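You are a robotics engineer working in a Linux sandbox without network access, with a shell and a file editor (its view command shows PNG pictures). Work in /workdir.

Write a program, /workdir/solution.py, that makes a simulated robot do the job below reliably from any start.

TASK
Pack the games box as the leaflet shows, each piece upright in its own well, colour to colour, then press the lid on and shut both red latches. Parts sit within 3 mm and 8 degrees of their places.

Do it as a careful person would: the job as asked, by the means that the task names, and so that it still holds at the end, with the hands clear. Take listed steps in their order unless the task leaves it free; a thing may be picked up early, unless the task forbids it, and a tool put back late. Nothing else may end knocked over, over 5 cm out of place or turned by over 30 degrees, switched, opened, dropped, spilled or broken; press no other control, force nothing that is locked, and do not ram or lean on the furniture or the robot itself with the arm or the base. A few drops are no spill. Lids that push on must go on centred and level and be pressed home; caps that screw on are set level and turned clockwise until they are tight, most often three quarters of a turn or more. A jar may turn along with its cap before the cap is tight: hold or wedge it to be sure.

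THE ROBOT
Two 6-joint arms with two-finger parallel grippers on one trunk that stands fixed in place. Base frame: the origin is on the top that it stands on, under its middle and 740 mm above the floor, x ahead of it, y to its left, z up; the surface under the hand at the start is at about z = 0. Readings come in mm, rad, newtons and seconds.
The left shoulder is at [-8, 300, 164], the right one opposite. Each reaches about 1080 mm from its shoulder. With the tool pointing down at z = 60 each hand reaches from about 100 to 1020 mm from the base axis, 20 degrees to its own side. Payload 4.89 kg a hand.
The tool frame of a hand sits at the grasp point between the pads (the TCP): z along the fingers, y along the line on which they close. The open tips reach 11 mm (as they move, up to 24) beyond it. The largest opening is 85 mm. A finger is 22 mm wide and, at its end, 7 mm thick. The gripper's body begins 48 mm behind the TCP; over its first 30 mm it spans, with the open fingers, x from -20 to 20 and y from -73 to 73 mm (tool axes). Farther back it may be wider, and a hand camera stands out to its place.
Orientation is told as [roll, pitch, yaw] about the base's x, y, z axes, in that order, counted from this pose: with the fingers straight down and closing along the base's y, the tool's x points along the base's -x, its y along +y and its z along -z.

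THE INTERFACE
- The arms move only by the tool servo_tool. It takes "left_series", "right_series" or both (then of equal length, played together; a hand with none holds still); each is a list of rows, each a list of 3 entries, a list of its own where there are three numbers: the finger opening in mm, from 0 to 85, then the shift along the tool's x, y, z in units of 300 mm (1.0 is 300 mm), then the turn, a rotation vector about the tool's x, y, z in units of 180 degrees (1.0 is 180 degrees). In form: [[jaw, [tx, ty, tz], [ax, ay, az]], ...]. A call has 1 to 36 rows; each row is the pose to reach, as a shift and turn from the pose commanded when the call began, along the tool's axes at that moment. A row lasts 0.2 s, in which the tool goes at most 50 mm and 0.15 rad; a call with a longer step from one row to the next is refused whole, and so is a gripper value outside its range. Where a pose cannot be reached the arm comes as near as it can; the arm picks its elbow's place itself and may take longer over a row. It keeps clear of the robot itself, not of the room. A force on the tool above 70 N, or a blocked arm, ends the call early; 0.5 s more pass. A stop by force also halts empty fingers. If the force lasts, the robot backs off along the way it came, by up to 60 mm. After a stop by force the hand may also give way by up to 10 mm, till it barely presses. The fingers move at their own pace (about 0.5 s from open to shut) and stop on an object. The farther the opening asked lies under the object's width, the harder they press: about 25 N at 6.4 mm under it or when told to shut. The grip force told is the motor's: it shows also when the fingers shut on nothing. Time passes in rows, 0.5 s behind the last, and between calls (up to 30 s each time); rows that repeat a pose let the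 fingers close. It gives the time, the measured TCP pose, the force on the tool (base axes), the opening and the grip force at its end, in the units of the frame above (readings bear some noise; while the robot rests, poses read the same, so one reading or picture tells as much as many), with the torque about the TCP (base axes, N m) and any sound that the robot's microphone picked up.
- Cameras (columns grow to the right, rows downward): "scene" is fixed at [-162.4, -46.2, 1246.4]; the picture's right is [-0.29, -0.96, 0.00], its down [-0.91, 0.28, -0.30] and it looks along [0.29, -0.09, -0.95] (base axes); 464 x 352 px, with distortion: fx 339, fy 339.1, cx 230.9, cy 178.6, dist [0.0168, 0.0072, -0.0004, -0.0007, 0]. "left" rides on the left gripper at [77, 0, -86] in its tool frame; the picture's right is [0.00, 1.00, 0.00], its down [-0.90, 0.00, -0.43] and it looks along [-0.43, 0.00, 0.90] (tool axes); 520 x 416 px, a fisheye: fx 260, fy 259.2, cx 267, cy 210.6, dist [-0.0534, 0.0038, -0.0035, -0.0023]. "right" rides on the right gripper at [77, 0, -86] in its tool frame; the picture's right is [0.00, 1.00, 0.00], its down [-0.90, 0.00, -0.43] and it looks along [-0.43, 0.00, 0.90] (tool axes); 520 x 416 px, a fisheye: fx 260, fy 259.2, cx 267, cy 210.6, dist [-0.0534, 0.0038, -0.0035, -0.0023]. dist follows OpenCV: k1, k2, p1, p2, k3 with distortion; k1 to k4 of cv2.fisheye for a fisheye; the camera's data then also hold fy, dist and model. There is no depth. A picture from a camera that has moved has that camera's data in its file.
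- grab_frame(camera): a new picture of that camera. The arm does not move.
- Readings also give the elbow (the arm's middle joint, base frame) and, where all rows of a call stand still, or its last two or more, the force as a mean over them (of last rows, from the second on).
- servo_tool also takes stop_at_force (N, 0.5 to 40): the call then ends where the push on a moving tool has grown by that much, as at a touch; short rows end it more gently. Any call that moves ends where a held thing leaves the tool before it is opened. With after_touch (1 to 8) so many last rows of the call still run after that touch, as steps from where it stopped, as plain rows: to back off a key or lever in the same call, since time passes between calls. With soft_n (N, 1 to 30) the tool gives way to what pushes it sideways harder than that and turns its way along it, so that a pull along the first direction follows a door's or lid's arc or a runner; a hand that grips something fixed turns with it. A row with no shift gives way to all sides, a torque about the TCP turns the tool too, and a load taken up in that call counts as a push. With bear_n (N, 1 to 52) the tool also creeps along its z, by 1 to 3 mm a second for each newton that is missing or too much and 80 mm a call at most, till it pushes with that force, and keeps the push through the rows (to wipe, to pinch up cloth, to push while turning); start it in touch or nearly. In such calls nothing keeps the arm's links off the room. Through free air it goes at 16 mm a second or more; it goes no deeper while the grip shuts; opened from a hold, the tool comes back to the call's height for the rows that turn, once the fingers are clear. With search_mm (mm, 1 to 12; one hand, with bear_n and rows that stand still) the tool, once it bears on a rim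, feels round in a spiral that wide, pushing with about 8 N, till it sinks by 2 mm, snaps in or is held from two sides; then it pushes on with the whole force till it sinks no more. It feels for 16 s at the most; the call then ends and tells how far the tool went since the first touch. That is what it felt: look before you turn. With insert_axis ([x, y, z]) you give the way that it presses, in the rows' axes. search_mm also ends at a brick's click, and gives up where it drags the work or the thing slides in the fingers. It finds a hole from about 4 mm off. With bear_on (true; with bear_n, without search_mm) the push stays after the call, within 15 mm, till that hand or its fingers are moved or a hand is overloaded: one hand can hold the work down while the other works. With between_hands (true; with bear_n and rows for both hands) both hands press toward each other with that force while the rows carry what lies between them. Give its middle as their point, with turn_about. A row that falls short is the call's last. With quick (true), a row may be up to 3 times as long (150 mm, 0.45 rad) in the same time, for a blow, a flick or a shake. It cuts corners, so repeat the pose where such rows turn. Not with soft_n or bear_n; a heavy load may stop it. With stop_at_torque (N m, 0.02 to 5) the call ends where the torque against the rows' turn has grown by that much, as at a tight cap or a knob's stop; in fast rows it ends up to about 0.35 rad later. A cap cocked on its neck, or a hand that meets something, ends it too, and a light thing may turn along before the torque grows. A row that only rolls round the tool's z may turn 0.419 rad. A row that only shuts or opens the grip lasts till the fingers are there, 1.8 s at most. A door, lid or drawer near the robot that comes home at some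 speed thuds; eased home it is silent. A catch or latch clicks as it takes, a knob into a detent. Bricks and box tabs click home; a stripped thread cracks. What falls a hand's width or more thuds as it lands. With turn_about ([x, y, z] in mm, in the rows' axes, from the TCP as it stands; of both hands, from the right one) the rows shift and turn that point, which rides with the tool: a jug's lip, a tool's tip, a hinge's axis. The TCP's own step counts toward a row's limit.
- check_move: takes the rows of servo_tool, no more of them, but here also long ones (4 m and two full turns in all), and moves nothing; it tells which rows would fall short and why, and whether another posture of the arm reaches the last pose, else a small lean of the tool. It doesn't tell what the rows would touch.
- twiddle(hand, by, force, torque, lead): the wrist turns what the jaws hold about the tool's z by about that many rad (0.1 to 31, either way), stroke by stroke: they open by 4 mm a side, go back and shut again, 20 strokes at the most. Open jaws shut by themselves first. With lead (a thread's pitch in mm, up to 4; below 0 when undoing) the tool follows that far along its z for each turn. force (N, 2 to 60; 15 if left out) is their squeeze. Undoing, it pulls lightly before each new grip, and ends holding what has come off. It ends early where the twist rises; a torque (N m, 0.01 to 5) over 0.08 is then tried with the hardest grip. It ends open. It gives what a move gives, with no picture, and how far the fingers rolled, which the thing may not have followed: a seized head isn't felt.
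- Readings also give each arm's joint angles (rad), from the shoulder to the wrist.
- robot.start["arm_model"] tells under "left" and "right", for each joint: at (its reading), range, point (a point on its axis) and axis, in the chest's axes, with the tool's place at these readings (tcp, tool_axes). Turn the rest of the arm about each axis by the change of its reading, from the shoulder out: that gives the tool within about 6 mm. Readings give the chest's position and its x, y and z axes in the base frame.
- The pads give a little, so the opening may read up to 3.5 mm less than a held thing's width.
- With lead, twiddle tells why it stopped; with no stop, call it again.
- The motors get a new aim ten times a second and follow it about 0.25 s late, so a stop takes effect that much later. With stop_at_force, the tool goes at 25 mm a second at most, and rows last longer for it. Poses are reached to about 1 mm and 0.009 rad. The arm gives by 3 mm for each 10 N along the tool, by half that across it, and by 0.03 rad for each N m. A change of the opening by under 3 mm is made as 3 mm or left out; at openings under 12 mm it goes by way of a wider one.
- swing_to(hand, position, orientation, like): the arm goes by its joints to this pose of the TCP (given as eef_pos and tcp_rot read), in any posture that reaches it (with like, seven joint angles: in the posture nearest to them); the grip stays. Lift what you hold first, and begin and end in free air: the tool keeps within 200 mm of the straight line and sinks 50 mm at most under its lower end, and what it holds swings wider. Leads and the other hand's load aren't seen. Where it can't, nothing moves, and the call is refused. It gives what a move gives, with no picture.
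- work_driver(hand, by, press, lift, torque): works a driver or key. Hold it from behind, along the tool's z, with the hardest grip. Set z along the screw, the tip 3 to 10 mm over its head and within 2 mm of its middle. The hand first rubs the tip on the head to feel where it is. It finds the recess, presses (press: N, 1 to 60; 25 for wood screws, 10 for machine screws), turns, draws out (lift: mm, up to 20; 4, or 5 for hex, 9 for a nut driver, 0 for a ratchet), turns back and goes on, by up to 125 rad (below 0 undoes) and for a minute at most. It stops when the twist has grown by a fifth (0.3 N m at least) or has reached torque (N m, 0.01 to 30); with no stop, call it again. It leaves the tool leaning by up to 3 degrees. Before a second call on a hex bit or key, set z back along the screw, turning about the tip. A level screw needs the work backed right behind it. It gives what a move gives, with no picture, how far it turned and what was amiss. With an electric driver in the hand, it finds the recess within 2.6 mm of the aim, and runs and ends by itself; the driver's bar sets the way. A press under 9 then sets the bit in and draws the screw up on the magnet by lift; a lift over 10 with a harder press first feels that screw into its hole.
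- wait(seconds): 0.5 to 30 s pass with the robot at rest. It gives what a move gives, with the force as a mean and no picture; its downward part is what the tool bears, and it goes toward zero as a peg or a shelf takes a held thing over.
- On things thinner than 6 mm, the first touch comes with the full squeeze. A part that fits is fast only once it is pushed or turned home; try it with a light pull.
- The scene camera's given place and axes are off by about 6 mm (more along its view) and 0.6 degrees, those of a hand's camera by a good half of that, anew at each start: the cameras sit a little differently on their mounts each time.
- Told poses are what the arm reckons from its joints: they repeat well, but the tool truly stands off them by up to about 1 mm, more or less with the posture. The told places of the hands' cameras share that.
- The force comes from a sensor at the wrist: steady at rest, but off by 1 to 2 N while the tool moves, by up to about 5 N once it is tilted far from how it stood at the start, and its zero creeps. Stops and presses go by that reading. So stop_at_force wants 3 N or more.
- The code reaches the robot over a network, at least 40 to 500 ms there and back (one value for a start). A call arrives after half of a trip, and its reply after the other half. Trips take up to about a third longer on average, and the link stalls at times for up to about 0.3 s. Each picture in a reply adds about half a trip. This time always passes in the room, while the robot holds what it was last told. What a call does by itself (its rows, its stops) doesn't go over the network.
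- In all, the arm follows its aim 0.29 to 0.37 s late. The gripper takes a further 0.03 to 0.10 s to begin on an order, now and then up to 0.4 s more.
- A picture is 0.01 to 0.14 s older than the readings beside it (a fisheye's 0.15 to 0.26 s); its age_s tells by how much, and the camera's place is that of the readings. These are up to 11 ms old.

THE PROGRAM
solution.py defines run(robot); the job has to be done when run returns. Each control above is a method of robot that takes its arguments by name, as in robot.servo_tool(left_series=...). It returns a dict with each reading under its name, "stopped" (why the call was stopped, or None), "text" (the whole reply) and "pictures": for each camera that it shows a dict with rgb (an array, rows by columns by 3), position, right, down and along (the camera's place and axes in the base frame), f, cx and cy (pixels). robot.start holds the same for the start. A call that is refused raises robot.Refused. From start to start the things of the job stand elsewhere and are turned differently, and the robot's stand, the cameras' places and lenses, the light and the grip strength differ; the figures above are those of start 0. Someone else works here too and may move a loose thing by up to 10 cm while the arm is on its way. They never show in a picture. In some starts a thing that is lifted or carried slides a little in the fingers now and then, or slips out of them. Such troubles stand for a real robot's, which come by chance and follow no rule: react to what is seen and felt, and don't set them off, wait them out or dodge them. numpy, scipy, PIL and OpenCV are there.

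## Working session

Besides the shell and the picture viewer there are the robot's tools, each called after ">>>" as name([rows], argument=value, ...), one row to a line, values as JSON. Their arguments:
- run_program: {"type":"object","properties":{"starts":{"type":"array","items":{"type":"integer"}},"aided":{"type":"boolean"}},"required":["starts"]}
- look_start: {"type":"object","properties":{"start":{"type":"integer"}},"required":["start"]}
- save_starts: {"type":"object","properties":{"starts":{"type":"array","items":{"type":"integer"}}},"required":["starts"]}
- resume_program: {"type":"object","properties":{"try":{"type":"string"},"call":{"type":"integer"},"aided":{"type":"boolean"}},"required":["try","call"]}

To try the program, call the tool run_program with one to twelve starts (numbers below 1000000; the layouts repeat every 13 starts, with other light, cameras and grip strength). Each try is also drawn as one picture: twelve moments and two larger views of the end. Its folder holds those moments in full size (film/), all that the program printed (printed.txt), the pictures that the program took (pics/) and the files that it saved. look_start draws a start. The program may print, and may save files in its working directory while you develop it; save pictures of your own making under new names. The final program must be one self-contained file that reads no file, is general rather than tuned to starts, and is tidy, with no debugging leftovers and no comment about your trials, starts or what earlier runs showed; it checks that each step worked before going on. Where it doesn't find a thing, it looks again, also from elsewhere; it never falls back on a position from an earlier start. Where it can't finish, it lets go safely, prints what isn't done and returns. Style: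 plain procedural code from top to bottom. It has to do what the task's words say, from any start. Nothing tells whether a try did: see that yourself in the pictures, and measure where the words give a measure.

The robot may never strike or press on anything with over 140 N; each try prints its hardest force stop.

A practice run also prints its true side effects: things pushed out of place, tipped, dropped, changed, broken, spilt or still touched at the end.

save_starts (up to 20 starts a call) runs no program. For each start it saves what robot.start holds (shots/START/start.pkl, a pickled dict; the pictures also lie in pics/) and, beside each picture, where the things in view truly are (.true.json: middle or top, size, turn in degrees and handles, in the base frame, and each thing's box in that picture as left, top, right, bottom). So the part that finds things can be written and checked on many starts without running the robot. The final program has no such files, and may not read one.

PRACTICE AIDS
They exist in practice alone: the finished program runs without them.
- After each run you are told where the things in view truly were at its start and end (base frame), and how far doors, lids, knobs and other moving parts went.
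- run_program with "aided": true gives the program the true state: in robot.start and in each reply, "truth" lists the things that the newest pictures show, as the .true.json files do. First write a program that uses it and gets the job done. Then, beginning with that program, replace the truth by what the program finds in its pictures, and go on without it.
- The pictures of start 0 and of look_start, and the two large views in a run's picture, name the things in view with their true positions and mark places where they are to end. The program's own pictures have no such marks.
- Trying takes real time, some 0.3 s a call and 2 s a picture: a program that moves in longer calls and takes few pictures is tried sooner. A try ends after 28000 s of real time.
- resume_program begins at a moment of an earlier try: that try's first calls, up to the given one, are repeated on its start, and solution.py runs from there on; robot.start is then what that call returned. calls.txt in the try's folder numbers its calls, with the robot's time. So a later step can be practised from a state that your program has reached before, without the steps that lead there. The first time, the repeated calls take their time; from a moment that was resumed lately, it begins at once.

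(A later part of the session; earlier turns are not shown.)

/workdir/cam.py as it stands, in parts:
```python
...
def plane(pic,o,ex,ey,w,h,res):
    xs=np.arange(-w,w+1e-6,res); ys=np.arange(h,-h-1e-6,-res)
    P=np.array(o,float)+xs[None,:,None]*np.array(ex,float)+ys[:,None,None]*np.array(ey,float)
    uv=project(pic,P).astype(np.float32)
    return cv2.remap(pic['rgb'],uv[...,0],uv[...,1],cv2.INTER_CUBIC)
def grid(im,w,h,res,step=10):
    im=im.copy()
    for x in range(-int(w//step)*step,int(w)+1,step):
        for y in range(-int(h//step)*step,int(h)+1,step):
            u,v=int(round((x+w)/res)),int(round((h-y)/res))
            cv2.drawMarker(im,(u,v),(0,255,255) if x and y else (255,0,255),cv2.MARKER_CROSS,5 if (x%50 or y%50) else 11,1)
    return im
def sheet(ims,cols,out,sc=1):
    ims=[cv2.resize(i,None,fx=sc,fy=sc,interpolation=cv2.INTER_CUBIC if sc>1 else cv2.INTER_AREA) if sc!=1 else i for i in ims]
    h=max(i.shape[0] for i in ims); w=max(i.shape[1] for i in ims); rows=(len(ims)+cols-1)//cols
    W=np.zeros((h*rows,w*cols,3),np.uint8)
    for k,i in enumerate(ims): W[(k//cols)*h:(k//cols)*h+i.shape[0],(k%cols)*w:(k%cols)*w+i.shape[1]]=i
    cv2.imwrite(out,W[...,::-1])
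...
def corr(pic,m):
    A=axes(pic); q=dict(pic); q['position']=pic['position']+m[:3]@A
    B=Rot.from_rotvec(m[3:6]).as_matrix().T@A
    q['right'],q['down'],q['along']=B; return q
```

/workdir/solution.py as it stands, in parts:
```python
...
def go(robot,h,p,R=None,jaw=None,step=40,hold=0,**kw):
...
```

```bash
cd /workdir; head -12 runs/011_start4/printed.txt | cut -c1-200; tail -30 runs/011_start4/calls.txt | cut -c1-160; grep -il "click" runs/011_start4/* ; ls runs/011_start4/pics
```

```text
go [277 -65 150] -> [276.8, -64.6, 149.8] w 20.0 0.0 F [-0.8, -0.2, 0.7]  []
36.0 -33.0 [ 35.8 -31.4] [ 35.9 -32.8] [-0.2, -0.3, -0.2] [0.5, -0.1, 0.8] box [277.0, 119.0, 29.0] 0 lid [277.0, 118.0, 55.0] L 118.3 R 118.5  None
30.6 -33.0 [ 30.2 -31.2] [ 31.  -32.9] [-0.3, 0.2, -0.2] [-0.7, -1.3, 0.7] box [277.0, 119.0, 29.0] 0 lid [277.0, 118.0, 55.0] L 118.4 R 118.4  None
29.9 -26.4 [ 30.6 -25.2] [ 30.2 -26.7] [-0.3, -0.5, -0.9] [-0.1, -0.3, 0.2] box [277.0, 119.0, 29.0] 0 lid [277.0, 119.0, 55.0] L 111.9 R 107.8  None
28.3 -20.0 [ 28.3 -18.5] [ 28.3 -19.4] [-0.4, 0.6, -0.5] [0.4, -1.2, 0.8] box [277.0, 119.0, 29.0] 0 lid [278.0, 118.0, 55.0] L 100.0 R 95.5  None
26.5 -14.1 [ 26.6 -12.5] [ 26.9 -13.4] [-0.1, 0.3, -0.7] [-0.4, 0.2, 0.0] box [277.0, 119.0, 29.0] 0 lid [277.0, 119.0, 55.0] L 90.1 R 86.2  None
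26.0 -8.3 [26.4 -6.7] [26.1 -8.6] [0.2, 0.7, -0.9] [-0.1, -1.6, -0.2] box [277.0, 119.0, 29.0] 0 lid [277.0, 119.0, 55.0] L 80.3 R 77.2  None
24.7 -2.8 [24.6 -1.3] [24.7 -2.1] [-0.6, 0.9, -0.7] [-0.2, 0.0, 0.1] box [277.0, 118.0, 29.0] 0 lid [277.0, 118.0, 55.0] L 69.6 R 64.0  None
22.7 2.4 [22.7  3.4] [22.6  3.1] [-0.4, -0.1, -1.0] [-0.1, -0.2, -0.4] box [277.0, 118.0, 29.0] 0 lid [278.0, 118.0, 55.0] L 59.5 R 54.4  None
20.1 7.0 [20.4  8.9] [20.7  6.9] [-0.4, 0.2, -0.5] [0.2, 0.2, -0.1] box [277.0, 118.0, 29.0] 0 lid [278.0, 118.0, 55.0] L 51.3 R 48.3  None
16.9 11.0 [16.6 12.3] [17.2 11.2] [-0.5, 0.3, -0.5] [-0.7, -0.7, 0.0] box [277.0, 118.0, 29.0] 0 lid [278.0, 118.0, 55.0] L 39.5 R 36.5  None
13.2 14.3 [13.4 15.7] [13.4 14.2] [0.1, 0.1, -0.5] [-0.3, -0.6, -0.1] box [277.0, 118.0, 29.0] 0 lid [278.0, 118.0, 55.0] L 30.3 R 26.3  None
35 45.5 s grab_frame
36 47.3 s servo_tool
37 48.6 s servo_tool
38 48.6 s grab_frame
39 49.8 s wait
40 51.5 s servo_tool
41 53.2 s servo_tool
42 54.2 s servo_tool
43 55.3 s servo_tool
44 56.4 s servo_tool
45 57.5 s servo_tool
46 58.6 s servo_tool
47 59.7 s servo_tool
48 60.8 s servo_tool
49 61.9 s servo_tool
50 63.0 s servo_tool
51 64.1 s servo_tool
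52 65.2 s servo_tool
53 66.3 s servo_tool
54 67.4 s servo_tool
55 68.5 s servo_tool
56 69.5 s servo_tool
57 70.6 s servo_tool
58 71.7 s servo_tool
59 72.8 s servo_tool
60 73.9 s servo_tool
61 74.0 s grab_frame
62 75.5 s servo_tool
63 76.8 s servo_tool
64 76.9 s grab_frame
048_scene.json
048_scene.png
075_scene.json
075_scene.png
078_left.json
078_left.pnggrep: runs/011_start4/film: Is a directory
grep: runs/011_start4/pics: Is a directory
```

View /workdir/runs/011_start4/film.png

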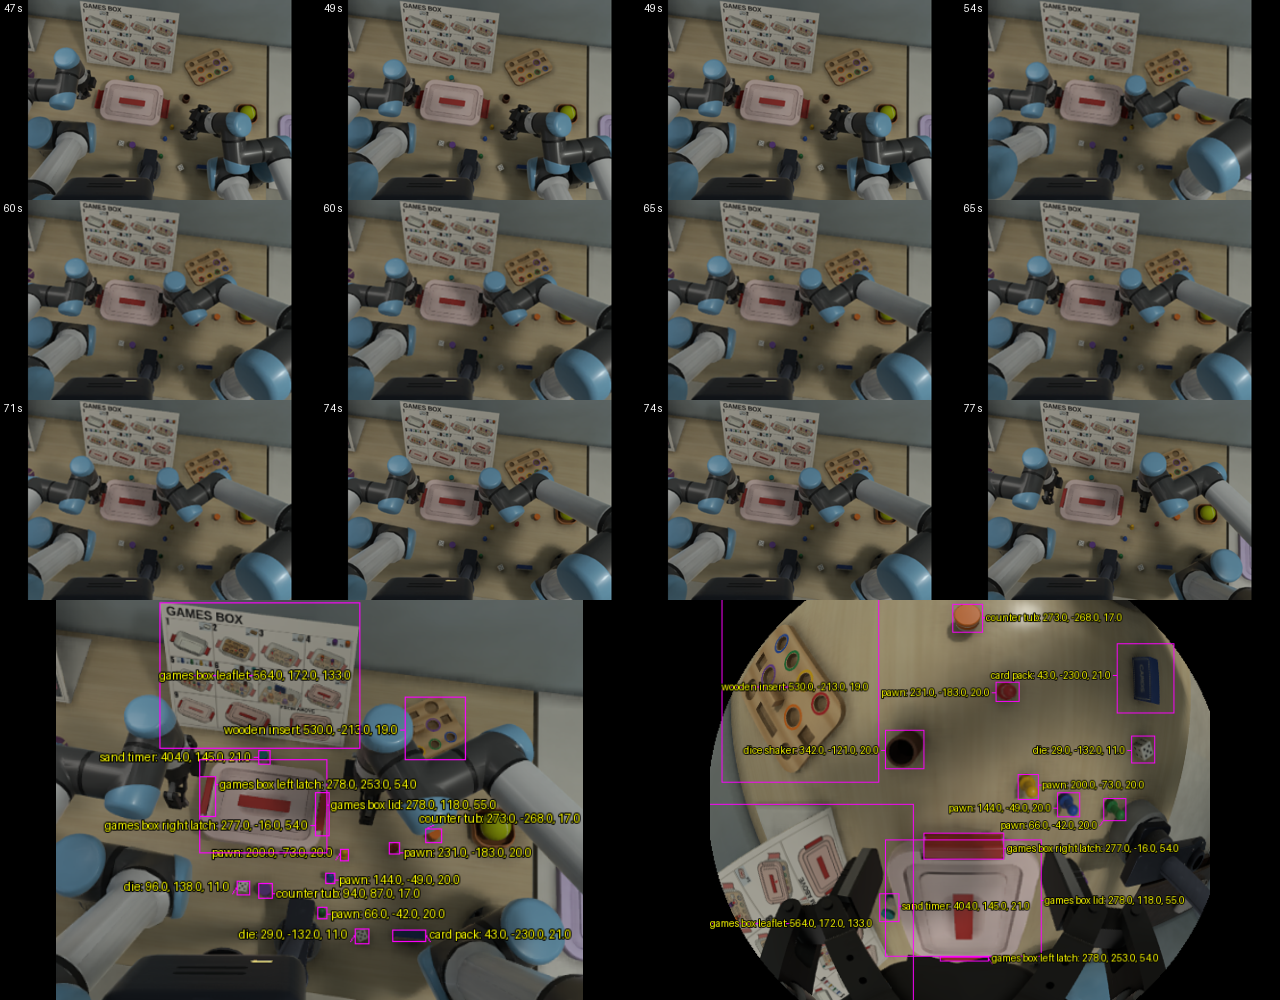

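```bash
cd /workdir; cat > lay.py <<'E'
import json,glob,numpy as np
def layout(s):
    T=[]
    for f in glob.glob(f'shots/{s}/pics/000_*.true.json'):
        for t in json.load(open(f))['things']:
            if not any(t['name']==u['name'] and t['centre']==u['centre'] for u in T): T.append(t)
    return T
if __name__=='__main__':
  for s in range(13):
    T=layout(s); o=[]
    for t in T:
        n=t['name'].replace('games box','B').replace('wooden ','').replace('counter ','').replace('sand ','').replace('dice ','').replace(' pack','')
        if 'latch' in n: continue
        o.append('%s(%d,%d%s)'%(n,t['centre'][0],t['centre'][1],',%d'%t['yaw'] if n[0] in 'Bic' else ''))
    print(s,' '.join(sorted(o)))
E
python3 lay.py
cat > t1.py <<'E'
from cam import *
S=pickle.load(open('runs/004_start4/shots.pkl','rb'))
print([(i,s['tag']) for i,s in enumerate(S)])
S2=pickle.load(open('runs/005_start4/shots.pkl','rb'))
print([(i,s['tag']) for i,s in enumerate(S2)])
E
python3 t1.py
```

```text
0 B leaflet(582,119,-90) B lid(313,409,-172) B(200,97,108) card(427,-19,151) cedar block(385,-770,98) die(225,-390) die(40,-155) insert(491,-269,-37) pawn(209,-344) pawn(236,-115) pawn(246,-205) pawn(411,100) shaker(225,-286) timer(363,-37) tub(164,-329) tub(179,-178)
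1 B leaflet(586,175,-90) B lid(312,436,-177) B(225,89,9) card(157,-259,-57) die(234,-136) die(89,-295) insert(533,-212,-177) pawn(140,-202) pawn(339,-105) pawn(451,-35) pawn(72,-239) shaker(295,-203) timer(389,279) tub(159,-134) tub(429,24)
2 B leaflet(580,139,-88) B lid(292,464,-178) B(255,159,-90) card(407,96,16) die(392,204) die(6,-243) insert(559,-199,-20) pawn(235,-184) pawn(242,-110) pawn(53,63) pawn(76,-187) shaker(36,-81) timer(176,-10) tub(188,-71) tub(389,-19)
3 B leaflet(571,98,-90) B lid(298,349,180) B(251,45,-92) card(204,-400,-84) die(264,-389) die(365,-145) insert(517,-343,-164) pawn(-11,-267) pawn(141,-142) pawn(202,-305) pawn(397,-71) shaker(292,-209) tennis ball(304,-488) timer(242,-195) tub(28,-109) tub(33,-182)
4 B leaflet(564,172,-90) B lid(310,425,-178) B(276,120,-90) card(43,-230,-86) die(29,-132) die(96,138) insert(530,-213,-55) pawn(144,-49) pawn(200,-73) pawn(231,-183) pawn(66,-42) shaker(342,-121) timer(404,145) tub(273,-268) tub(94,87)
5 B leaflet(581,150,-89) B lid(306,464,-180) B(263,160,-92) card(287,-23,9) die(142,-37) die(363,-180) insert(542,-217,-99) pawn(107,92) pawn(35,-99) pawn(445,114) shaker(369,-83) tennis ball(343,-380) timer(-31,-221) tub(257,-183) tub(393,144)
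6 B leaflet(549,158,-91) B lid(281,408,-179) B(303,182,-180) card(208,-115,108) die(180,-253) die(365,-219) insert(535,-228,143) pawn(141,-142) pawn(207,3) pawn(284,-120) pawn(55,-105) shaker(292,-14) timer(382,5) tub(66,-197) tub(86,21)
7 B leaflet(578,172,-90) B lid(317,462,176) B(304,222,170) card(332,-128,-81) die(211,-103) die(297,-213) insert(485,-189,-165) pawn(231,-201) pawn(232,81) pawn(236,-250) pawn(334,-40) shaker(162,-235) timer(195,7) tub(272,-32) tub(379,-15)
8 B leaflet(569,100,-90) B lid(299,368,-174) B(318,-19,0) card(188,-198,-10) die(145,-28) die(198,-149) insert(493,-254,80) pawn(197,-323) pawn(198,-395) pawn(49,-235) pawn(94,-107) shaker(31,-90) timer(213,109) tub(262,-248) tub(304,-329)
9 B leaflet(584,170,-90) B lid(309,451,-178) B(275,146,-90) card(182,-97,-139) die(190,-342) die(422,-16) insert(505,-211,-150) pawn(173,-158) pawn(208,-212) pawn(230,-299) pawn(365,-29) shaker(138,-9) timer(422,118) tub(142,-243) tub(263,-129)
10 B leaflet(585,89,-90) B lid(311,321,-176) B(286,15,-88) card(232,-176,84) die(155,-16) die(432,-90) insert(461,-321,-81) pawn(100,-163) pawn(203,-373) pawn(263,-245) pawn(58,-69) shaker(312,-207) timer(13,-233) tub(283,-334) tub(426,-22)
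11 B leaflet(580,185,-89) B lid(328,395,-178) B(293,90,-90) card(135,16,113) die(269,-133) die(282,-270) insert(435,-205,-91) pawn(109,-147) pawn(159,-62) pawn(224,-113) pawn(23,-176) shaker(303,-195) tennis ball(244,-417) timer(205,-301) tub(172,-158) tub(446,-15)
12 B leaflet(586,223,-90) B lid(298,426,-177) B(268,121,-89) card(415,117,168) die(151,-141) die(228,-264) insert(448,-201,-89) pawn(114,-208) pawn(161,-368) pawn(290,-110) pawn(418,46) shaker(221,-92) timer(88,149) tub(163,-193) tub(341,-107)
[(0, 'insert'), (1, 'insert'), (2, 'insert'), (3, 'insert'), (4, 'insert'), (5, 'insert'), (6, 'insert'), (7, 'insert'), (8, 'insert'), (9, 'insert'), (10, 'shaker'), (11, 'shaker'), (12, 'orange'), (13, 'orange'), (14, 'red'), (15, 'red'), (16, 'yellow'), (17, 'yellow'), (18, 'latch'), (19, 'latch'), (20, 'latch'), (21, 'latch'), (22, 'latch'), (23, 'box'), (24, 'box'), (25, 'box'), (26, 'box'), (27, 'timer'), (28, 'timer'), (29, 'lid'), (30, 'lid'), (31, 'lid'), (32, 'lid')]
[(0, 'lid'), (1, 'lid'), (2, 'timer'), (3, 'mast'), (4, 'mast'), (5, 'card'), (6, 'die'), (7, 'mast'), (8, 'orange'), (9, 'orange')]
```

```bash
cd /workdir; cat > t1.py <<'E'
from cam import *
m=np.load('m4.npy')[:6]
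S=pickle.load(open('runs/004_start4/shots.pkl','rb'))
S2=pickle.load(open('runs/005_start4/shots.pkl','rb'))
L=[(S[10],(342,-121)),(S[11],(342,-121)),(S[12],(273,-268)),(S[13],(273,-268)),(S[14],(231,-183)),(S[15],(231,-183)),(S[16],(200,-73)),(S[17],(200,-73)),(S[27],(404,145)),(S[28],(404,145)),(S2[2],(404,145)),(S2[5],(43,-230)),(S2[6],(29,-132)),(S2[8],(273,-268)),(S2[9],(273,-268))]
ims=[]
for s,c in L:
    q=corr(s['pic'],m); d=np.r_[c,20]-q['position']; e=np.array([d[1],-d[0],0]); e/=np.linalg.norm(e)
    print(s['tag'],np.linalg.norm(d).round(),np.degrees(np.arctan2(-d[2],np.hypot(*d[:2]))).round())
    im=plane(q,[*c,20],e,[0,0,1],30,40,.2)
    ims.append(grid(np.clip(im*1.3,0,255).astype(np.uint8),30,40,.2))
sheet(ims,5,'v/a.png')
E
python3 t1.py
```

```text
shaker 147.0 79.0
shaker 147.0 59.0
orange 191.0 62.0
orange 191.0 62.0
red 182.0 70.0
red 147.0 58.0
yellow 147.0 80.0
yellow 146.0 59.0
timer 246.0 65.0
timer 246.0 65.0
timer 177.0 64.0
card 167.0 59.0
die 168.0 59.0
orange 145.0 59.0
orange 162.0 28.0
```

View /workdir/v/a.png

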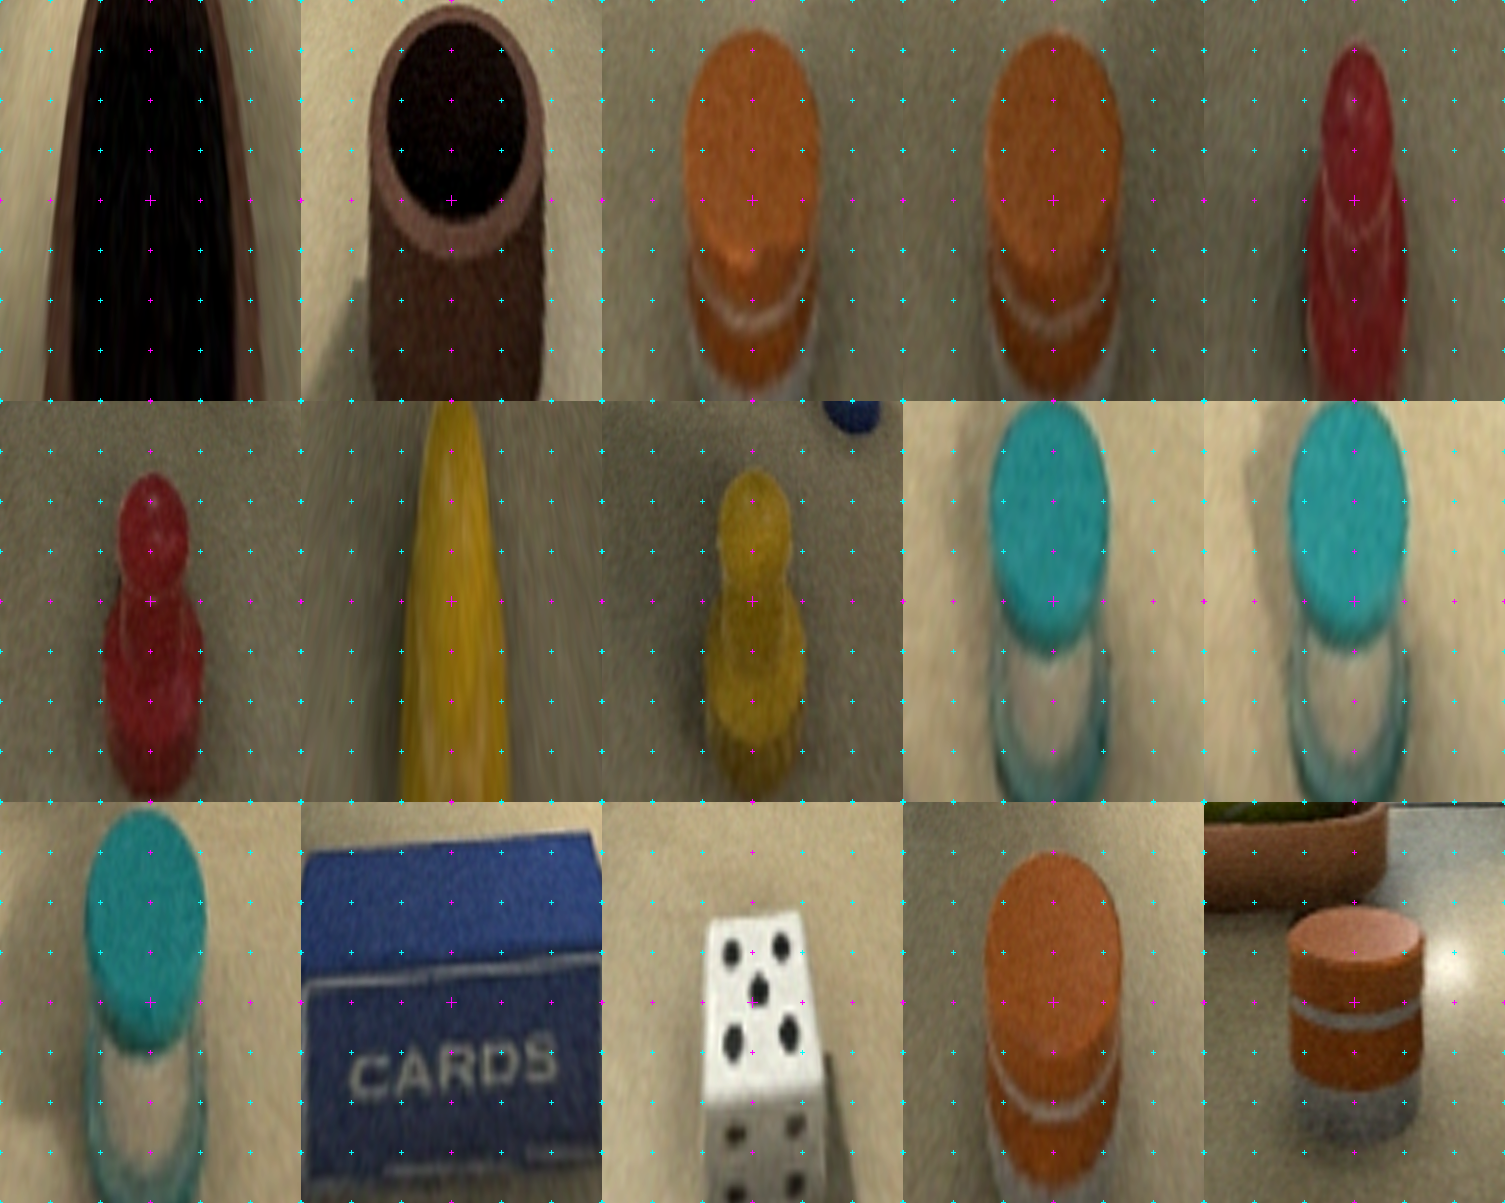

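```bash
cd /workdir; cat > t1.py <<'E'
import pickle,numpy as np
for s in range(13):
    st=pickle.load(open(f'shots/{s}/start.pkl','rb'))
    m=st['arm_model']
    if s==0:
        print(list(st)); print(m['left']); print(st['left_joint angles'])
    print(s,st['chest position'],np.round(np.array(st['chest axes'])[0],4),st['left_eef_pos'],st['right_eef_pos'],np.round(st['pictures']['left']['position'],1), st['pictures']['left']['f'])
E
python3 t1.py
```

```text
['stopped', 'text', 'clock', 'left_eef_pos', 'left_tcp_rot', 'left_wrist_force', 'left_ft_torque', 'left_width', 'left_gripper_force', 'left_joint angles', 'left_elbow', 'right_eef_pos', 'right_tcp_rot', 'right_wrist_force', 'right_ft_torque', 'right_width', 'right_gripper_force', 'right_joint angles', 'right_elbow', 'chest position', 'chest axes', 'pictures', 'arm_model']
{'at': [0.51173, 0.38101, 0.0, 1.13499, 1.5146, 1.56957, 0.51348], 'range': [[-2.96706, 2.96706], [-1.65806, 1.95477], [0.0, 0.0], [0.03491, 2.86234], [-1.15192, 4.76475], [-2.96706, 2.96706], [-3.05433, 3.05433]], 'point': [[60.0, 420.0, 0.0], [-7.6, 299.7, 0.0], [-7.6, 299.7, 0.0], [194.4, 336.5, 394.5], [535.6, 144.8, 416.0], [473.4, 34.1, 416.0], [560.4, -15.0, 315.9]], 'axis': [[0.0, 0.0, -1.0], [0.4898, 0.8719, 0.0], [0.0, 0.0, 0.0], [0.4898, 0.8719, 0.0], [-0.4898, -0.8719, 0.0], [0.8719, -0.4898, -0.0014], [0.0018, 0.0004, 1.0]], 'slides': [False, False, False, False, False, False, False], 'tcp': [560.2, -15.0, 173.8], 'tool_axes': [[-1.0, -0.0017, 0.0018], [-0.0017, 1.0, -0.0004], [-0.0018, -0.0004, -1.0]]}
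[0.511, 0.38, 0.0, 1.134, 1.515, 1.569, 0.513]
0 [-0.1, -0.3, 164.1] [1.e+00 4.e-04 0.e+00] [560.2, -14.7, 337.8] [303.2, -774.9, 343.7] [482.7 -14.4 423.7] 260.0
1 [-0.1, 0.1, 163.8] [1.e+00 4.e-04 0.e+00] [560.1, 42.9, 303.8] [508.1, -461.6, 306.9] [483.7  42.  389.5] 260.0
2 [0.1, -0.0, 163.8] [1. 0. 0.] [497.1, 261.1, 311.5] [465.6, -94.3, 351.3] [419.2 261.7 397.3] 260.0
3 [-0.1, -0.1, 164.2] [1.e+00 4.e-04 0.e+00] [471.4, -56.4, 282.2] [403.9, -474.0, 295.8] [395.8 -55.8 366.9] 260.0
4 [0.0, 0.1, 164.0] [1. 0. 0.] [472.2, 364.5, 267.8] [543.8, -139.6, 305.2] [395.1 365.  353.8] 260.0
5 [0.0, 0.1, 163.9] [1. 0. 0.] [545.8, 130.9, 274.9] [624.7, -411.7, 299.9] [469.6 131.1 360.8] 260.0
6 [-0.1, 0.0, 164.1] [1.e+00 4.e-04 0.e+00] [526.0, 195.4, 354.2] [556.6, -324.5, 304.6] [449.7 194.5 440.1] 260.0
7 [0.0, 0.1, 163.9] [1. 0. 0.] [485.8, 281.3, 289.3] [522.4, -205.0, 291.5] [409.1 282.4 375.3] 260.0
8 [-0.1, 0.1, 164.2] [1.e+00 4.e-04 0.e+00] [473.4, -33.2, 300.7] [518.4, -548.3, 282.2] [395.9 -34.  386.6] 260.0
9 [0.0, 0.1, 163.9] [1. 0. 0.] [529.4, 184.9, 337.3] [518.1, -215.0, 331.7] [452.9 185.6 423.3] 260.0
10 [0.0, 0.2, 164.1] [1. 0. 0.] [555.8, 76.6, 289.6] [574.7, -481.4, 356.6] [478.8  76.  375.6] 260.0
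11 [0.1, -0.2, 164.0] [1.e+00 4.e-04 0.e+00] [560.8, -11.7, 325.0] [501.0, -405.0, 294.3] [483.9 -12.3 410.7] 260.0
12 [0.1, -0.0, 163.9] [1.e+00 4.e-04 0.e+00] [473.3, 36.0, 290.6] [550.8, -517.1, 311.8] [395.9  35.9 376.3] 260.0
```

```bash
mkdir -p /workdir/src && cd /workdir/src && cat > p1_head.py <<'E'
"""Pack the games box: insert, eleven pieces, lid and both latches.

Lengths are in mm and angles in degrees, in the robot's base frame. A hand's pose is
[x, y, z, yaw, lean]: the fingers point down, turned by yaw about the vertical and leant about
the line on which they close. A thing's frame is (origin, axes).
"""
import cv2
import numpy as np
from scipy.ndimage import gaussian_filter1d
from scipy.optimize import least_squares
from scipy.spatial.transform import Rotation

# ---------------------------------------------------------------- the robot

SIDE = {"left": 1, "right": -1}
OTHER = {"left": "right", "right": "left"}
BASE = {"left": np.array([60.0, 420.0]), "right": np.array([60.0, -420.0])}
SHOULDER_HEIGHT, ARM_OFFSET, WRIST_LINK, HAND_LENGTH = 164, 134, 100, 242
PARK_HEADING, PARK_RADIUS, PARK_HEIGHT = 150, 450, 360

# What is known at the moment: the last readings, the hand at work, the jaw orders, the
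# corrections of the camera mounts, the frames of the things seen and what the hand carries.
state = {}


class Setback(Exception):
    """A step did not work out; the caller looks again and has another go."""


# ---------------------------------------------------------------- geometry

def wrap(angle, period=360):
    return (angle + period / 2) % period - period / 2


def about_z(angle):
    return Rotation.from_euler("z", angle, degrees=True).as_matrix()


def flat_frame(x, y, z, yaw):
    return np.array([x, y, z], float), about_z(yaw)


def yaw_of(frame):
    return np.degrees(np.arctan2(frame[1][1, 0], frame[1][0, 0]))


def to_base(frame, points):
    return frame[0] + np.asarray(points, float) @ frame[1].T


def to_local(frame, points):
    return (np.asarray(points, float) - frame[0]) @ frame[1]


def compose(outer, inner):
    return to_base(outer, inner[0]), outer[1] @ inner[1]


def relative(outer, frame):
    return to_local(outer, frame[0]), outer[1].T @ frame[1]


def tool_axes(poses):
    angles = np.asarray(poses, float)[..., [4, 3]]
    return Rotation.from_euler("yz", angles, degrees=True).as_matrix() * [-1, 1, -1]


def tool_frame(pose):
    return np.array(pose[:3], float), tool_axes(pose)


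def shifted(pose, x=0.0, y=0.0, z=0.0):
    return np.asarray(pose, float) + [x, y, z, 0, 0]


def solid(frame, middle, half, radius=0.0):
    """A prism in a frame; its plan is a rectangle with corners of that radius."""
    return to_base(frame, middle), frame[1], np.array(half, float), radius


def post(x, y, radius, bottom, top):
    return solid(flat_frame(x, y, 0, 0), [0, 0, (bottom + top) / 2],
                 [radius, radius, (top - bottom) / 2], radius)


def distance_to(solids, points):
    """Signed distance from each point to the nearest of the solids."""
    nearest = np.full(points.shape[:-1], 1e3)
    for middle, axes, half, radius in solids:
        q = np.abs((points - middle) @ axes) - half
        x, y, z = q[..., 0] + radius, q[..., 1] + radius, q[..., 2]
        plan = np.hypot(np.maximum(x, 0), np.maximum(y, 0)) + np.minimum(np.maximum(x, y), 0) - radius
        gap = np.hypot(np.maximum(plan, 0), np.maximum(z, 0)) + np.minimum(np.maximum(plan, z), 0)
        nearest = np.minimum(nearest, gap)
    return nearest

E
cat > p4_plan.py <<'E'
# ---------------------------------------------------------------- clearance and routes

def tip_reach(opening):
    """How far the finger tips stand beyond the grasp point."""
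    return np.sqrt(57.15 ** 2 - (opening / 2 - 5.4) ** 2) - 32.5


def hand_balls(opening):
    """Balls [x, y, z, radius] in the tool frame that cover fingers, body and camera."""
    tip, inner = tip_reach(opening), opening / 2
    balls = [[0, 0, -105, 42], [0, 0, -145, 42], [0, 0, -190, 42], [55, 0, -120, 25]]
    for s in (-1, 1):
        balls += [[x, s * (inner + 4), tip - back, 4] for x in (-7, 7) for back in (4, 12, 20, 28)]
        balls += [[x, s * (inner + out), tip - back, radius] for x in (-6, 6)
                  for out, back, radius in ((7, 35, 7), (13, 46, 11), (22, 52, 9))]
        balls += [[0, s * 18, -70, 22], [0, s * 50, -68, 16], [0, s * 50, -88, 19], [82, s * 10, -102, 22]]
    return np.array(balls, float)


def arm_directions(hand, wrists):
    """Heading of the arm's plane for these wrist places, and the unit vectors out and inward."""
    offset = wrists[..., :2] - BASE[hand]
    swing = np.arcsin(np.minimum(ARM_OFFSET / np.linalg.norm(offset, axis=-1), 1))
    heading = np.arctan2(offset[..., 1], offset[..., 0]) + SIDE[hand] * swing
    c, s, zero = np.cos(heading), np.sin(heading), np.zeros_like(heading)
    return np.degrees(heading), np.stack([c, s, zero], -1), SIDE[hand] * np.stack([s, -c, zero], -1)


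def robot_solids(hand):
    """Arm bases, camera mast and the other arm where it is parked."""
    other = OTHER[hand]
    upper_arm = BASE[other] + ARM_OFFSET * about_z(SIDE[other] * (PARK_HEADING - 90))[:2, 0]
    return [post(*BASE[hand], 76, 0, 100), post(*BASE[other], 76, 0, 235), post(*upper_arm, 80, 100, 650),
            post(0, 0, 46, 0, 45), post(-10, 0, 28, 0, 500),
            solid(flat_frame(0, 0, 0, 0), [-12, 0, 80], [68, 22, 36], 10)]


def clearance(hand, poses, opening, solids, load=None):
    """For each pose, the mm to spare towards the solids, the robot and the ends of its reach."""
    poses = np.atleast_2d(poses)
    axes = tool_axes(poses)
    wrists = poses[:, :3] - HAND_LENGTH * axes[:, :, 2]
    _, out, inward = arm_directions(hand, wrists)
    link = SIDE[hand] * np.cross(inward, axes[:, :, 2])
    link /= np.linalg.norm(link, axis=1, keepdims=True)
    joint = wrists - WRIST_LINK * link
    shoulder = np.append(BASE[hand], SHOULDER_HEIGHT)
    span = np.linalg.norm(joint - ARM_OFFSET * inward - shoulder, axis=1)
    roll = np.degrees(np.arccos(np.clip(-(axes[:, :, 0] * link).sum(1), -1, 1)))
    reach = np.min([815 - span, span - 152, np.linalg.norm(wrists[:, :2] - BASE[hand], axis=1) - 188,
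                    5 * (172 - roll)], axis=0)

    balls = hand_balls(opening) if load is None else np.vstack([hand_balls(opening), load])
    points = poses[:, None, :3] + np.einsum("nij,kj->nki", axes, balls[:, :3])
    solids = solids + robot_solids(hand)
    room = (distance_to(solids, points) - balls[:, 3]).min(1)
    arm = np.stack([wrists, joint, joint - 50 * link, joint - 125 * inward, joint - 175 * inward], 1)
    arm_room = distance_to(solids, arm).min(1) - 52

    away = points - shoulder
    ahead, across = (away * out[:, None]).sum(2), (away * inward[:, None]).sum(2)
    own = np.hypot(np.hypot(ahead, np.minimum(away[..., 2], 0)), np.maximum(np.abs(across - 70) - 85, 0))
    own_room = (own - 62 - balls[:, 3]).min(1)
    return np.min([reach, room, arm_room, own_room], axis=0)


def unwound(hand, pose):
    """The same pose, with the yaw that the wrist reaches without passing its stop."""
    pose = np.array(pose, float)
    heading = arm_directions(hand, pose[:3] - HAND_LENGTH * tool_axes(pose)[:, 2])[0]
    pose[3] = heading + wrap(pose[3] - heading)
    return pose


def in_steps(corners, step, turn=7.5):
    """Poses along the straight lines through the corners, in steps no longer than given."""
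    poses = []
    for a, b in zip(corners[:-1], corners[1:]):
        count = int(np.ceil(max(np.linalg.norm((b - a)[:3]) / step, np.linalg.norm((b - a)[3:]) / turn, 1)))
        poses += [a + (b - a) * k / count for k in range(1, count + 1)]
    return np.array(poses)


def routes(hand, start, goal, heights):
    """Ways up, across and down again: straight, or round the arm's base at various distances."""
    ends = np.array([start[:2], goal[:2]]) - BASE[hand]
    radii, angles = np.hypot(*ends.T), np.arctan2(ends[:, 1], ends[:, 0])
    count = int(np.ceil(max(np.hypot(np.ptp(radii), radii.max() * np.ptp(angles)) / 36,
                            np.linalg.norm((goal - start)[3:]) / 7.4, 1)))
    t = np.linspace(0, 1, count + 1)
    for height in sorted({max(height, start[2], goal[2]) for height in heights}):
        for bulge in (None, 0, 40, -60, 90, -150):
            across = start + t[:, None] * (goal - start)
            across[:, 2] = height
            if bulge is not None:
                radius = np.interp(t, [0, 1], radii) + bulge * np.sin(np.pi * t)
                angle = np.interp(t, [0, 1], angles)
                across[:, :2] = BASE[hand] + radius[:, None] * np.c_[np.cos(angle), np.sin(angle)]
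            rise = [start, across[0]] if height > start[2] + 8 else [start]
            sink = [across[-1], goal] if height > goal[2] + 8 else [goal]
            yield in_steps([*rise, *across[:-1], across[-1] if len(sink) > 1 else goal, *sink], 44)


def best_route(hand, start, goal, opening, solids, load=None, heights=(0, 130, 200, 280, PARK_HEIGHT)):
    """The first route that is as clear as can be asked for, else the clearest; and its room."""
    start, goal = unwound(hand, start), unwound(hand, goal)
    wanted = min(18, clearance(hand, [start, goal], opening, solids, load).min() - 1)
    best = (None, -np.inf)
    for route in routes(hand, start, goal, heights):
        room = clearance(hand, in_steps([start, *route], 20), opening, solids, load).min() - wanted
        if room >= 0:
            return route, room + wanted
        if room + wanted > best[1]:
            best = (route, room + wanted)
    return best

E
cat > p5_move.py <<'E'
# ---------------------------------------------------------------- moving

def measured_frame(hand):
    reading = state["reading"]
    axes = Rotation.from_euler("xyz", reading[hand + "_tcp_rot"]).as_matrix() * [-1, 1, -1]
    return np.array(reading[hand + "_eef_pos"], float), axes


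def measured_pose(hand):
    place, axes = measured_frame(hand)
    yaw = np.degrees(np.arctan2(-axes[0, 1], axes[1, 1]))
    return unwound(hand, [*place, yaw, np.degrees(np.arctan2(axes[2, 0], -axes[2, 2]))])


def measured_width(hand):
    return state["reading"][hand + "_width"]


def measured_force(hand):
    return np.array(state["reading"][hand + "_wrist_force"], float)


def rows_for(hand, poses):
    place, axes = measured_frame(hand)
    shifts = (poses[:, :3] - place) @ axes / 300
    turns = Rotation.from_matrix(axes.T @ tool_axes(poses)).as_rotvec() / np.pi
    return [[state["jaw"][hand], shift.tolist(), turn.tolist()] for shift, turn in zip(shifts, turns)]


def play(robot, hand, poses, **options):
    """Run through the poses, one a row. Returns why the robot stopped early, or None."""
    poses = np.atleast_2d(poses)
    while len(poses):
        turned = np.abs(poses[:36, 3:] - poses[0, 3:]).sum(1) > 165
        count = np.argmax(turned) if turned.any() else 36
        state["reading"] = robot.servo_tool(**{hand + "_series": rows_for(hand, poses[:count])}, **options)
        if state["reading"]["stopped"]:
            return state["reading"]["stopped"]
        poses = poses[count:]
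    return None


def slide(robot, hand, goal, step=30, **options):
    """Go straight to a pose nearby."""
    start = measured_pose(hand)
    goal = np.array(goal, float)
    goal[3] = start[3] + wrap(goal[3] - start[3])
    return play(robot, hand, in_steps([start, goal], step), **options)


def settle(robot, hand, goal, tolerance=0.35, tries=4):
    """Creep up on a pose: the joints stick a little, so one move seldom lands exactly."""
    for _ in range(tries):
        miss = measured_pose(hand) - goal
        if np.hypot(miss[0], miss[1]) < tolerance and abs(miss[2]) < 1 and abs(wrap(miss[3])) < 0.6:
            return
        slide(robot, hand, goal)


def set_jaw(robot, hand, opening):
    state["jaw"][hand] = float(opening)
    still = [state["jaw"][hand], [0, 0, 0], [0, 0, 0]]
    state["reading"] = robot.servo_tool(**{hand + "_series": [still, still]})


def travel(robot, hand, goal, opening=None, **route_options):
    """Go to a pose by a clear route, with what the hand carries."""
    if opening is not None:
        state["jaw"][hand] = float(opening)
    width = max(state["jaw"][hand], measured_width(hand))
    route, room = best_route(hand, measured_pose(hand), goal, width, obstacles(), carried_balls(), **route_options)
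    if room < -6:
        raise Setback("no clear route")
    stopped = play(robot, hand, np.vstack([route, route[-1]]))
    if stopped or np.linalg.norm(measured_pose(hand)[:3] - goal[:3]) > 6:
        raise Setback(f"the {hand} hand did not arrive: {stopped}")


def park_pose(hand):
    heading = SIDE[hand] * PARK_HEADING
    place = about_z(heading) @ [PARK_RADIUS, -SIDE[hand] * ARM_OFFSET, PARK_HEIGHT]
    return np.array([*(place[:2] + BASE[hand]), PARK_HEIGHT, heading, 0])


def use_hand(robot, hand):
    """Only one arm is over the table at a time; the other waits behind its base."""
    if state["hand"] != hand:
        travel(robot, OTHER[hand], park_pose(OTHER[hand]), heights=[PARK_HEIGHT])
        state["hand"] = hand

E
cat > /workdir/e12.py <<'E'
import pickle,time
W={}
def obstacles(): return list(W.values())
def carried_balls(): return None
SH=[]
def snap(robot,h,tag):
    g=robot.grab_frame(camera=h); p,R=measured_frame(h)
    SH.append(dict(pic=g['pictures'][h],p=p,R=R,tag=tag,hand=h,width=measured_width(h),truth=g.get('truth')))
    pickle.dump(SH,open('shots.pkl','wb')); return g['truth']
def find(T,name,near=None):
    c=[t for t in T if t['name']==name]
    if near is not None: c.sort(key=lambda t:np.hypot(t['centre'][0]-near[0],t['centre'][1]-near[1]))
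    return c[0] if c else None
def show(tag,h,goal=None):
    r=state['reading']; m=measured_pose(h)
    print(tag,np.round(m,2),'' if goal is None else np.round(m-goal,2)[:3],'w',r[h+'_width'],r[h+'_gripper_force'],'F',r[h+'_wrist_force'],'T',r[h+'_ft_torque'],(r['stopped'] or '')[:50],r.get('heard',''),r['clock'])
def brief(t): return t and (t['centre'],t['yaw'],t['tilt'],t['foot_top_z'])
def run(robot):
    state.update(reading=robot.start,hand='left',jaw=dict(left=85.,right=85.))
    h='right'
    use_hand(robot,h); print(state['reading']['left_joint angles'])
    travel(robot,h,np.array([500,-250,150,0,0]))
    T=snap(robot,h,'ins'); t=find(T,'wooden insert'); print(brief(t))
    for k in range(3):
        g=np.array([*t['centre'][:2],110,t['yaw'],0]); travel(robot,h,g,opening=36)
        T=snap(robot,h,'ins'); u=find(T,'wooden insert'); print(brief(u))
        if u['centre']==t['centre']: break
        t=u
    for dy in (90,-90,0):
        travel(robot,h,g+[0,0,0,dy,0]); snap(robot,h,'inscal')
    g[2]=19+24.6; slide(robot,h,g); show('grasp',h,g); settle(robot,h,g); show('settled',h,g)
    state['reading']=robot.wait(seconds=0.5); show('wait',h)
    set_jaw(robot,h,0); show('closed',h)
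    slide(robot,h,shifted(g,z=80)); state['reading']=robot.wait(seconds=0.5); show('lifted',h)
    T=snap(robot,h,'inshand'); print(brief(find(T,'wooden insert')))
    b=np.array([276,120,g[2]+80,-90,0]); travel(robot,h,b); settle(robot,h,b); show('over',h,b)
    T=snap(robot,h,'inshand'); print(brief(find(T,'wooden insert')),brief(find(T,'games box')))
    b[2]=g[2]+12; slide(robot,h,b,step=10,stop_at_force=4); show('low',h,b)
    b[2]=g[2]-3; slide(robot,h,b,step=1,stop_at_force=4); show('touch',h,b)
    b=measured_pose(h); b[2]+=2; slide(robot,h,b)
    for d in ([2,0],[4,0],[6,0],[0,0],[-2,0],[-4,0],[0,0],[0,3],[0,6],[0,0],[0,-3],[0,-6],[0,0]):
        slide(robot,h,shifted(b,*d)); T=state['reading']['truth']; show(str(d),h); print('   ',brief(find(T,'wooden insert')),brief(find(T,'games box')))
    slide(robot,h,shifted(b,z=-2))
    set_jaw(robot,h,30); slide(robot,h,shifted(b,z=90))
    T=snap(robot,h,'insbox'); print(brief(find(T,'wooden insert')),brief(find(T,'games box')))
    for dy in (90,180):
        travel(robot,h,shifted(b,z=90)+[0,0,0,dy,0],opening=85); snap(robot,h,'insbox')
    for tag,c in (('pawn',(231,-183)),('timer',(404,145))):
        a=-110 if tag=='timer' else 0
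        R=tool_axes([0,0,0,a+(0 if tag=='pawn' else 0),-45])
        if tag=='pawn':
            travel(robot,h,np.array([c[0]+10,c[1],75,180,-45])); snap(robot,h,'pawnside')
    travel(robot,h,np.array([231,-183,120,0,0]))
E
cd /workdir; cat src/p1_head.py src/p4_plan.py src/p5_move.py e12.py > solution.py; python3 -c "import solution"
```

```text
(no output)
```

>>> run_program(starts=[4], aided=true)

```text
start 4: the program ran to its end; ended at 86 s after 51 calls; force stops 0; side effects: none; picture: runs/012_start4/film.png
truly, at the start (base frame, mm): games box middle [276.0, 120.0, 29.0], turned -90.0 degrees; wooden insert middle [530.0, -213.0, 19.0], turned -55.0 degrees; pawn middle [231.0, -183.0, 20.0], turned 109.0 degrees; pawn middle [200.0, -73.0, 20.0], turned -31.0 degrees; pawn middle [66.0, -42.0, 20.0], turned 0.0 degrees; pawn middle [144.0, -49.0, 20.0], turned 98.0 degrees; die middle [96.0, 138.0, 11.0], turned -3.0 degrees; counter tub middle [273.0, -268.0, 17.0], turned -15.0 degrees; die middle [29.0, -132.0, 11.0], turned -55.0 degrees; counter tub middle [94.0, 87.0, 17.0], turned -65.0 degrees; sand timer middle [404.0, 145.0, 21.0], turned 77.0 degrees; card pack middle [43.0, -230.0, 21.0], turned -86.0 degrees; dice shaker middle [342.0, -121.0, 20.0], turned -142.0 degrees; games box lid middle [310.0, 425.0, 10.0], turned -178.0 degrees; games box leaflet middle [564.0, 172.0, 133.0], turned -90.0 degrees; games box left latch middle [276.0, 272.0, 32.0], turned to 118.0 degrees (shut 0.0, open 120.0)
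truly, at the end (base frame, mm): games box middle [275.0, 118.0, 29.0], turned -90.0 degrees; wooden insert middle [276.0, 120.0, 23.0], turned -90.0 degrees; pawn middle [231.0, -183.0, 20.0], turned 109.0 degrees; pawn middle [200.0, -73.0, 20.0], turned -31.0 degrees; pawn middle [66.0, -42.0, 20.0], turned 0.0 degrees; pawn middle [144.0, -49.0, 20.0], turned 98.0 degrees; die middle [96.0, 138.0, 11.0], turned -3.0 degrees; counter tub middle [273.0, -268.0, 17.0], turned -15.0 degrees; die middle [29.0, -132.0, 11.0], turned -55.0 degrees; counter tub middle [94.0, 87.0, 17.0], turned -65.0 degrees; sand timer middle [404.0, 145.0, 21.0], turned 77.0 degrees; card pack middle [43.0, -230.0, 21.0], turned -86.0 degrees; dice shaker middle [342.0, -121.0, 20.0], turned -142.0 degrees; games box lid middle [310.0, 425.0, 10.0], turned -178.0 degrees; games box right latch middle [275.0, -35.0, 32.0], turned to 118.3 degrees (shut 0.0, open 120.0); tennis ball middle [308.0, -402.0, 38.0], turned 97.0 degrees
truly, parts that move: games box left latch turns from 0 (shut) to 120 (open) degrees: 118 at the start, 118 to 118.3 on the way, 118.3 at the end; games box right latch turns from 0 (shut) to 120 (open) degrees: 118 at the start, 118 to 118.3 on the way, 118.3 at the end
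 T [0.01, -0.13, 0.0]   52.4
    ([280.0, 120.0, 25.0], -90.0, 0, [6.0, 45.0]) ([278.0, 120.0, 29.0], -90.0, 0, [0.0, 58.0])
[6, 0] [282.5  119.2   48.7  -89.78  -0.  ]  w 12.0 40.8 F [-0.8, -0.4, -0.9] T [0.06, -0.05, 0.01]   53.3
    ([282.0, 119.0, 25.0], -90.0, 0, [5.0, 44.0]) ([280.0, 120.0, 29.0], -90.0, 0, [0.0, 58.0])
[0, 0] [276.8  120.4   49.6  -89.78  -0.  ]  w 12.0 40.3 F [0.3, -0.3, -0.6] T [0.06, 0.02, -0.01]   54.2
    ([276.0, 120.0, 25.0], -90.0, 0, [6.0, 45.0]) ([279.0, 120.0, 29.0], -90.0, 0, [0.0, 58.0])
[-2, 0] [ 2.738e+02  1.197e+02  4.900e+01 -8.978e+01 -1.100e-01]  w 12.0 40.4 F [0.3, -0.1, -0.4] T [0.0, 0.03, 0.0]   55.1
    ([273.0, 120.0, 25.0], -90.0, 1, [5.0, 45.0]) ([275.0, 120.0, 29.0], -90.0, 0, [0.0, 58.0])
[-4, 0] [272.9  119.9   49.5  -89.78  -0.  ]  w 12.0 40.5 F [0.5, 0.1, -0.6] T [0.01, 0.02, -0.01]   56.0
    ([273.0, 120.0, 25.0], -90.0, 0, [6.0, 45.0]) ([275.0, 120.0, 29.0], -90.0, 0, [0.0, 58.0])
[0, 0] [276.3  119.4   48.8  -89.78  -0.  ]  w 12.0 40.8 F [-0.4, 0.1, -0.9] T [0.01, -0.05, 0.0]   56.8
    ([276.0, 119.0, 25.0], -90.0, 0, [5.0, 44.0]) ([275.0, 119.0, 29.0], -90.0, 0, [0.0, 58.0])
[0, 3] [276.2 122.4  49.7 -89.9  -0. ]  w 12.0 40.6 F [-0.2, -0.7, -0.8] T [0.05, -0.03, -0.01]   57.7
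    ([276.0, 122.0, 25.0], -90.0, 0, [6.0, 45.0]) ([275.0, 120.0, 29.0], -90.0, 0, [0.0, 58.0])
[0, 6] [277.2  125.7   48.6  -89.78  -0.52]  w 12.0 41.5 F [-1.1, -0.8, -0.8] T [0.07, -0.13, 0.01]   58.6
    ([277.0, 125.0, 24.0], -90.0, 0, [5.0, 44.0]) ([275.0, 123.0, 29.0], -90.0, 0, [0.0, 58.0])
[0, 0] [ 2.761e+02  1.200e+02  4.970e+01 -8.978e+01  1.100e-01]  w 12.0 40.8 F [-0.4, 0.5, -1.4] T [-0.01, -0.05, -0.03]   59.5
    ([276.0, 120.0, 25.0], -90.0, 0, [5.0, 45.0]) ([275.0, 122.0, 29.0], -90.0, 0, [0.0, 58.0])
[0, -3] [276.7  117.1   49.   -89.78  -0.46]  w 12.0 41.4 F [-0.2, 0.2, -0.8] T [-0.01, -0.01, 0.0]   60.4
    ([276.0, 117.0, 25.0], -90.0, 0, [5.0, 45.0]) ([275.0, 119.0, 29.0], -90.0, 0, [0.0, 58.0])
[0, -6] [ 2.759e+02  1.136e+02  4.940e+01 -8.978e+01  2.300e-01]  w 12.0 40.8 F [-0.6, 1.0, -1.8] T [-0.09, -0.07, -0.01]   61.3
    ([276.0, 113.0, 25.0], -90.0, 1, [5.0, 45.0]) ([275.0, 116.0, 29.0], -90.0, 0, [0.0, 58.0])
[0, 0] [277.4  118.9   49.2  -89.78  -0.4 ]  w 12.0 40.6 F [-0.7, -0.5, -1.0] T [0.02, -0.1, 0.0]   62.2
    ([277.0, 119.0, 25.0], -90.0, 0, [5.0, 44.0]) ([275.0, 116.0, 29.0], -90.0, 0, [0.0, 58.0])
([276.0, 120.0, 23.0], -90.0, 0, [4.0, 42.0]) ([275.0, 118.0, 29.0], -90.0, 0, [0.0, 58.0])
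```

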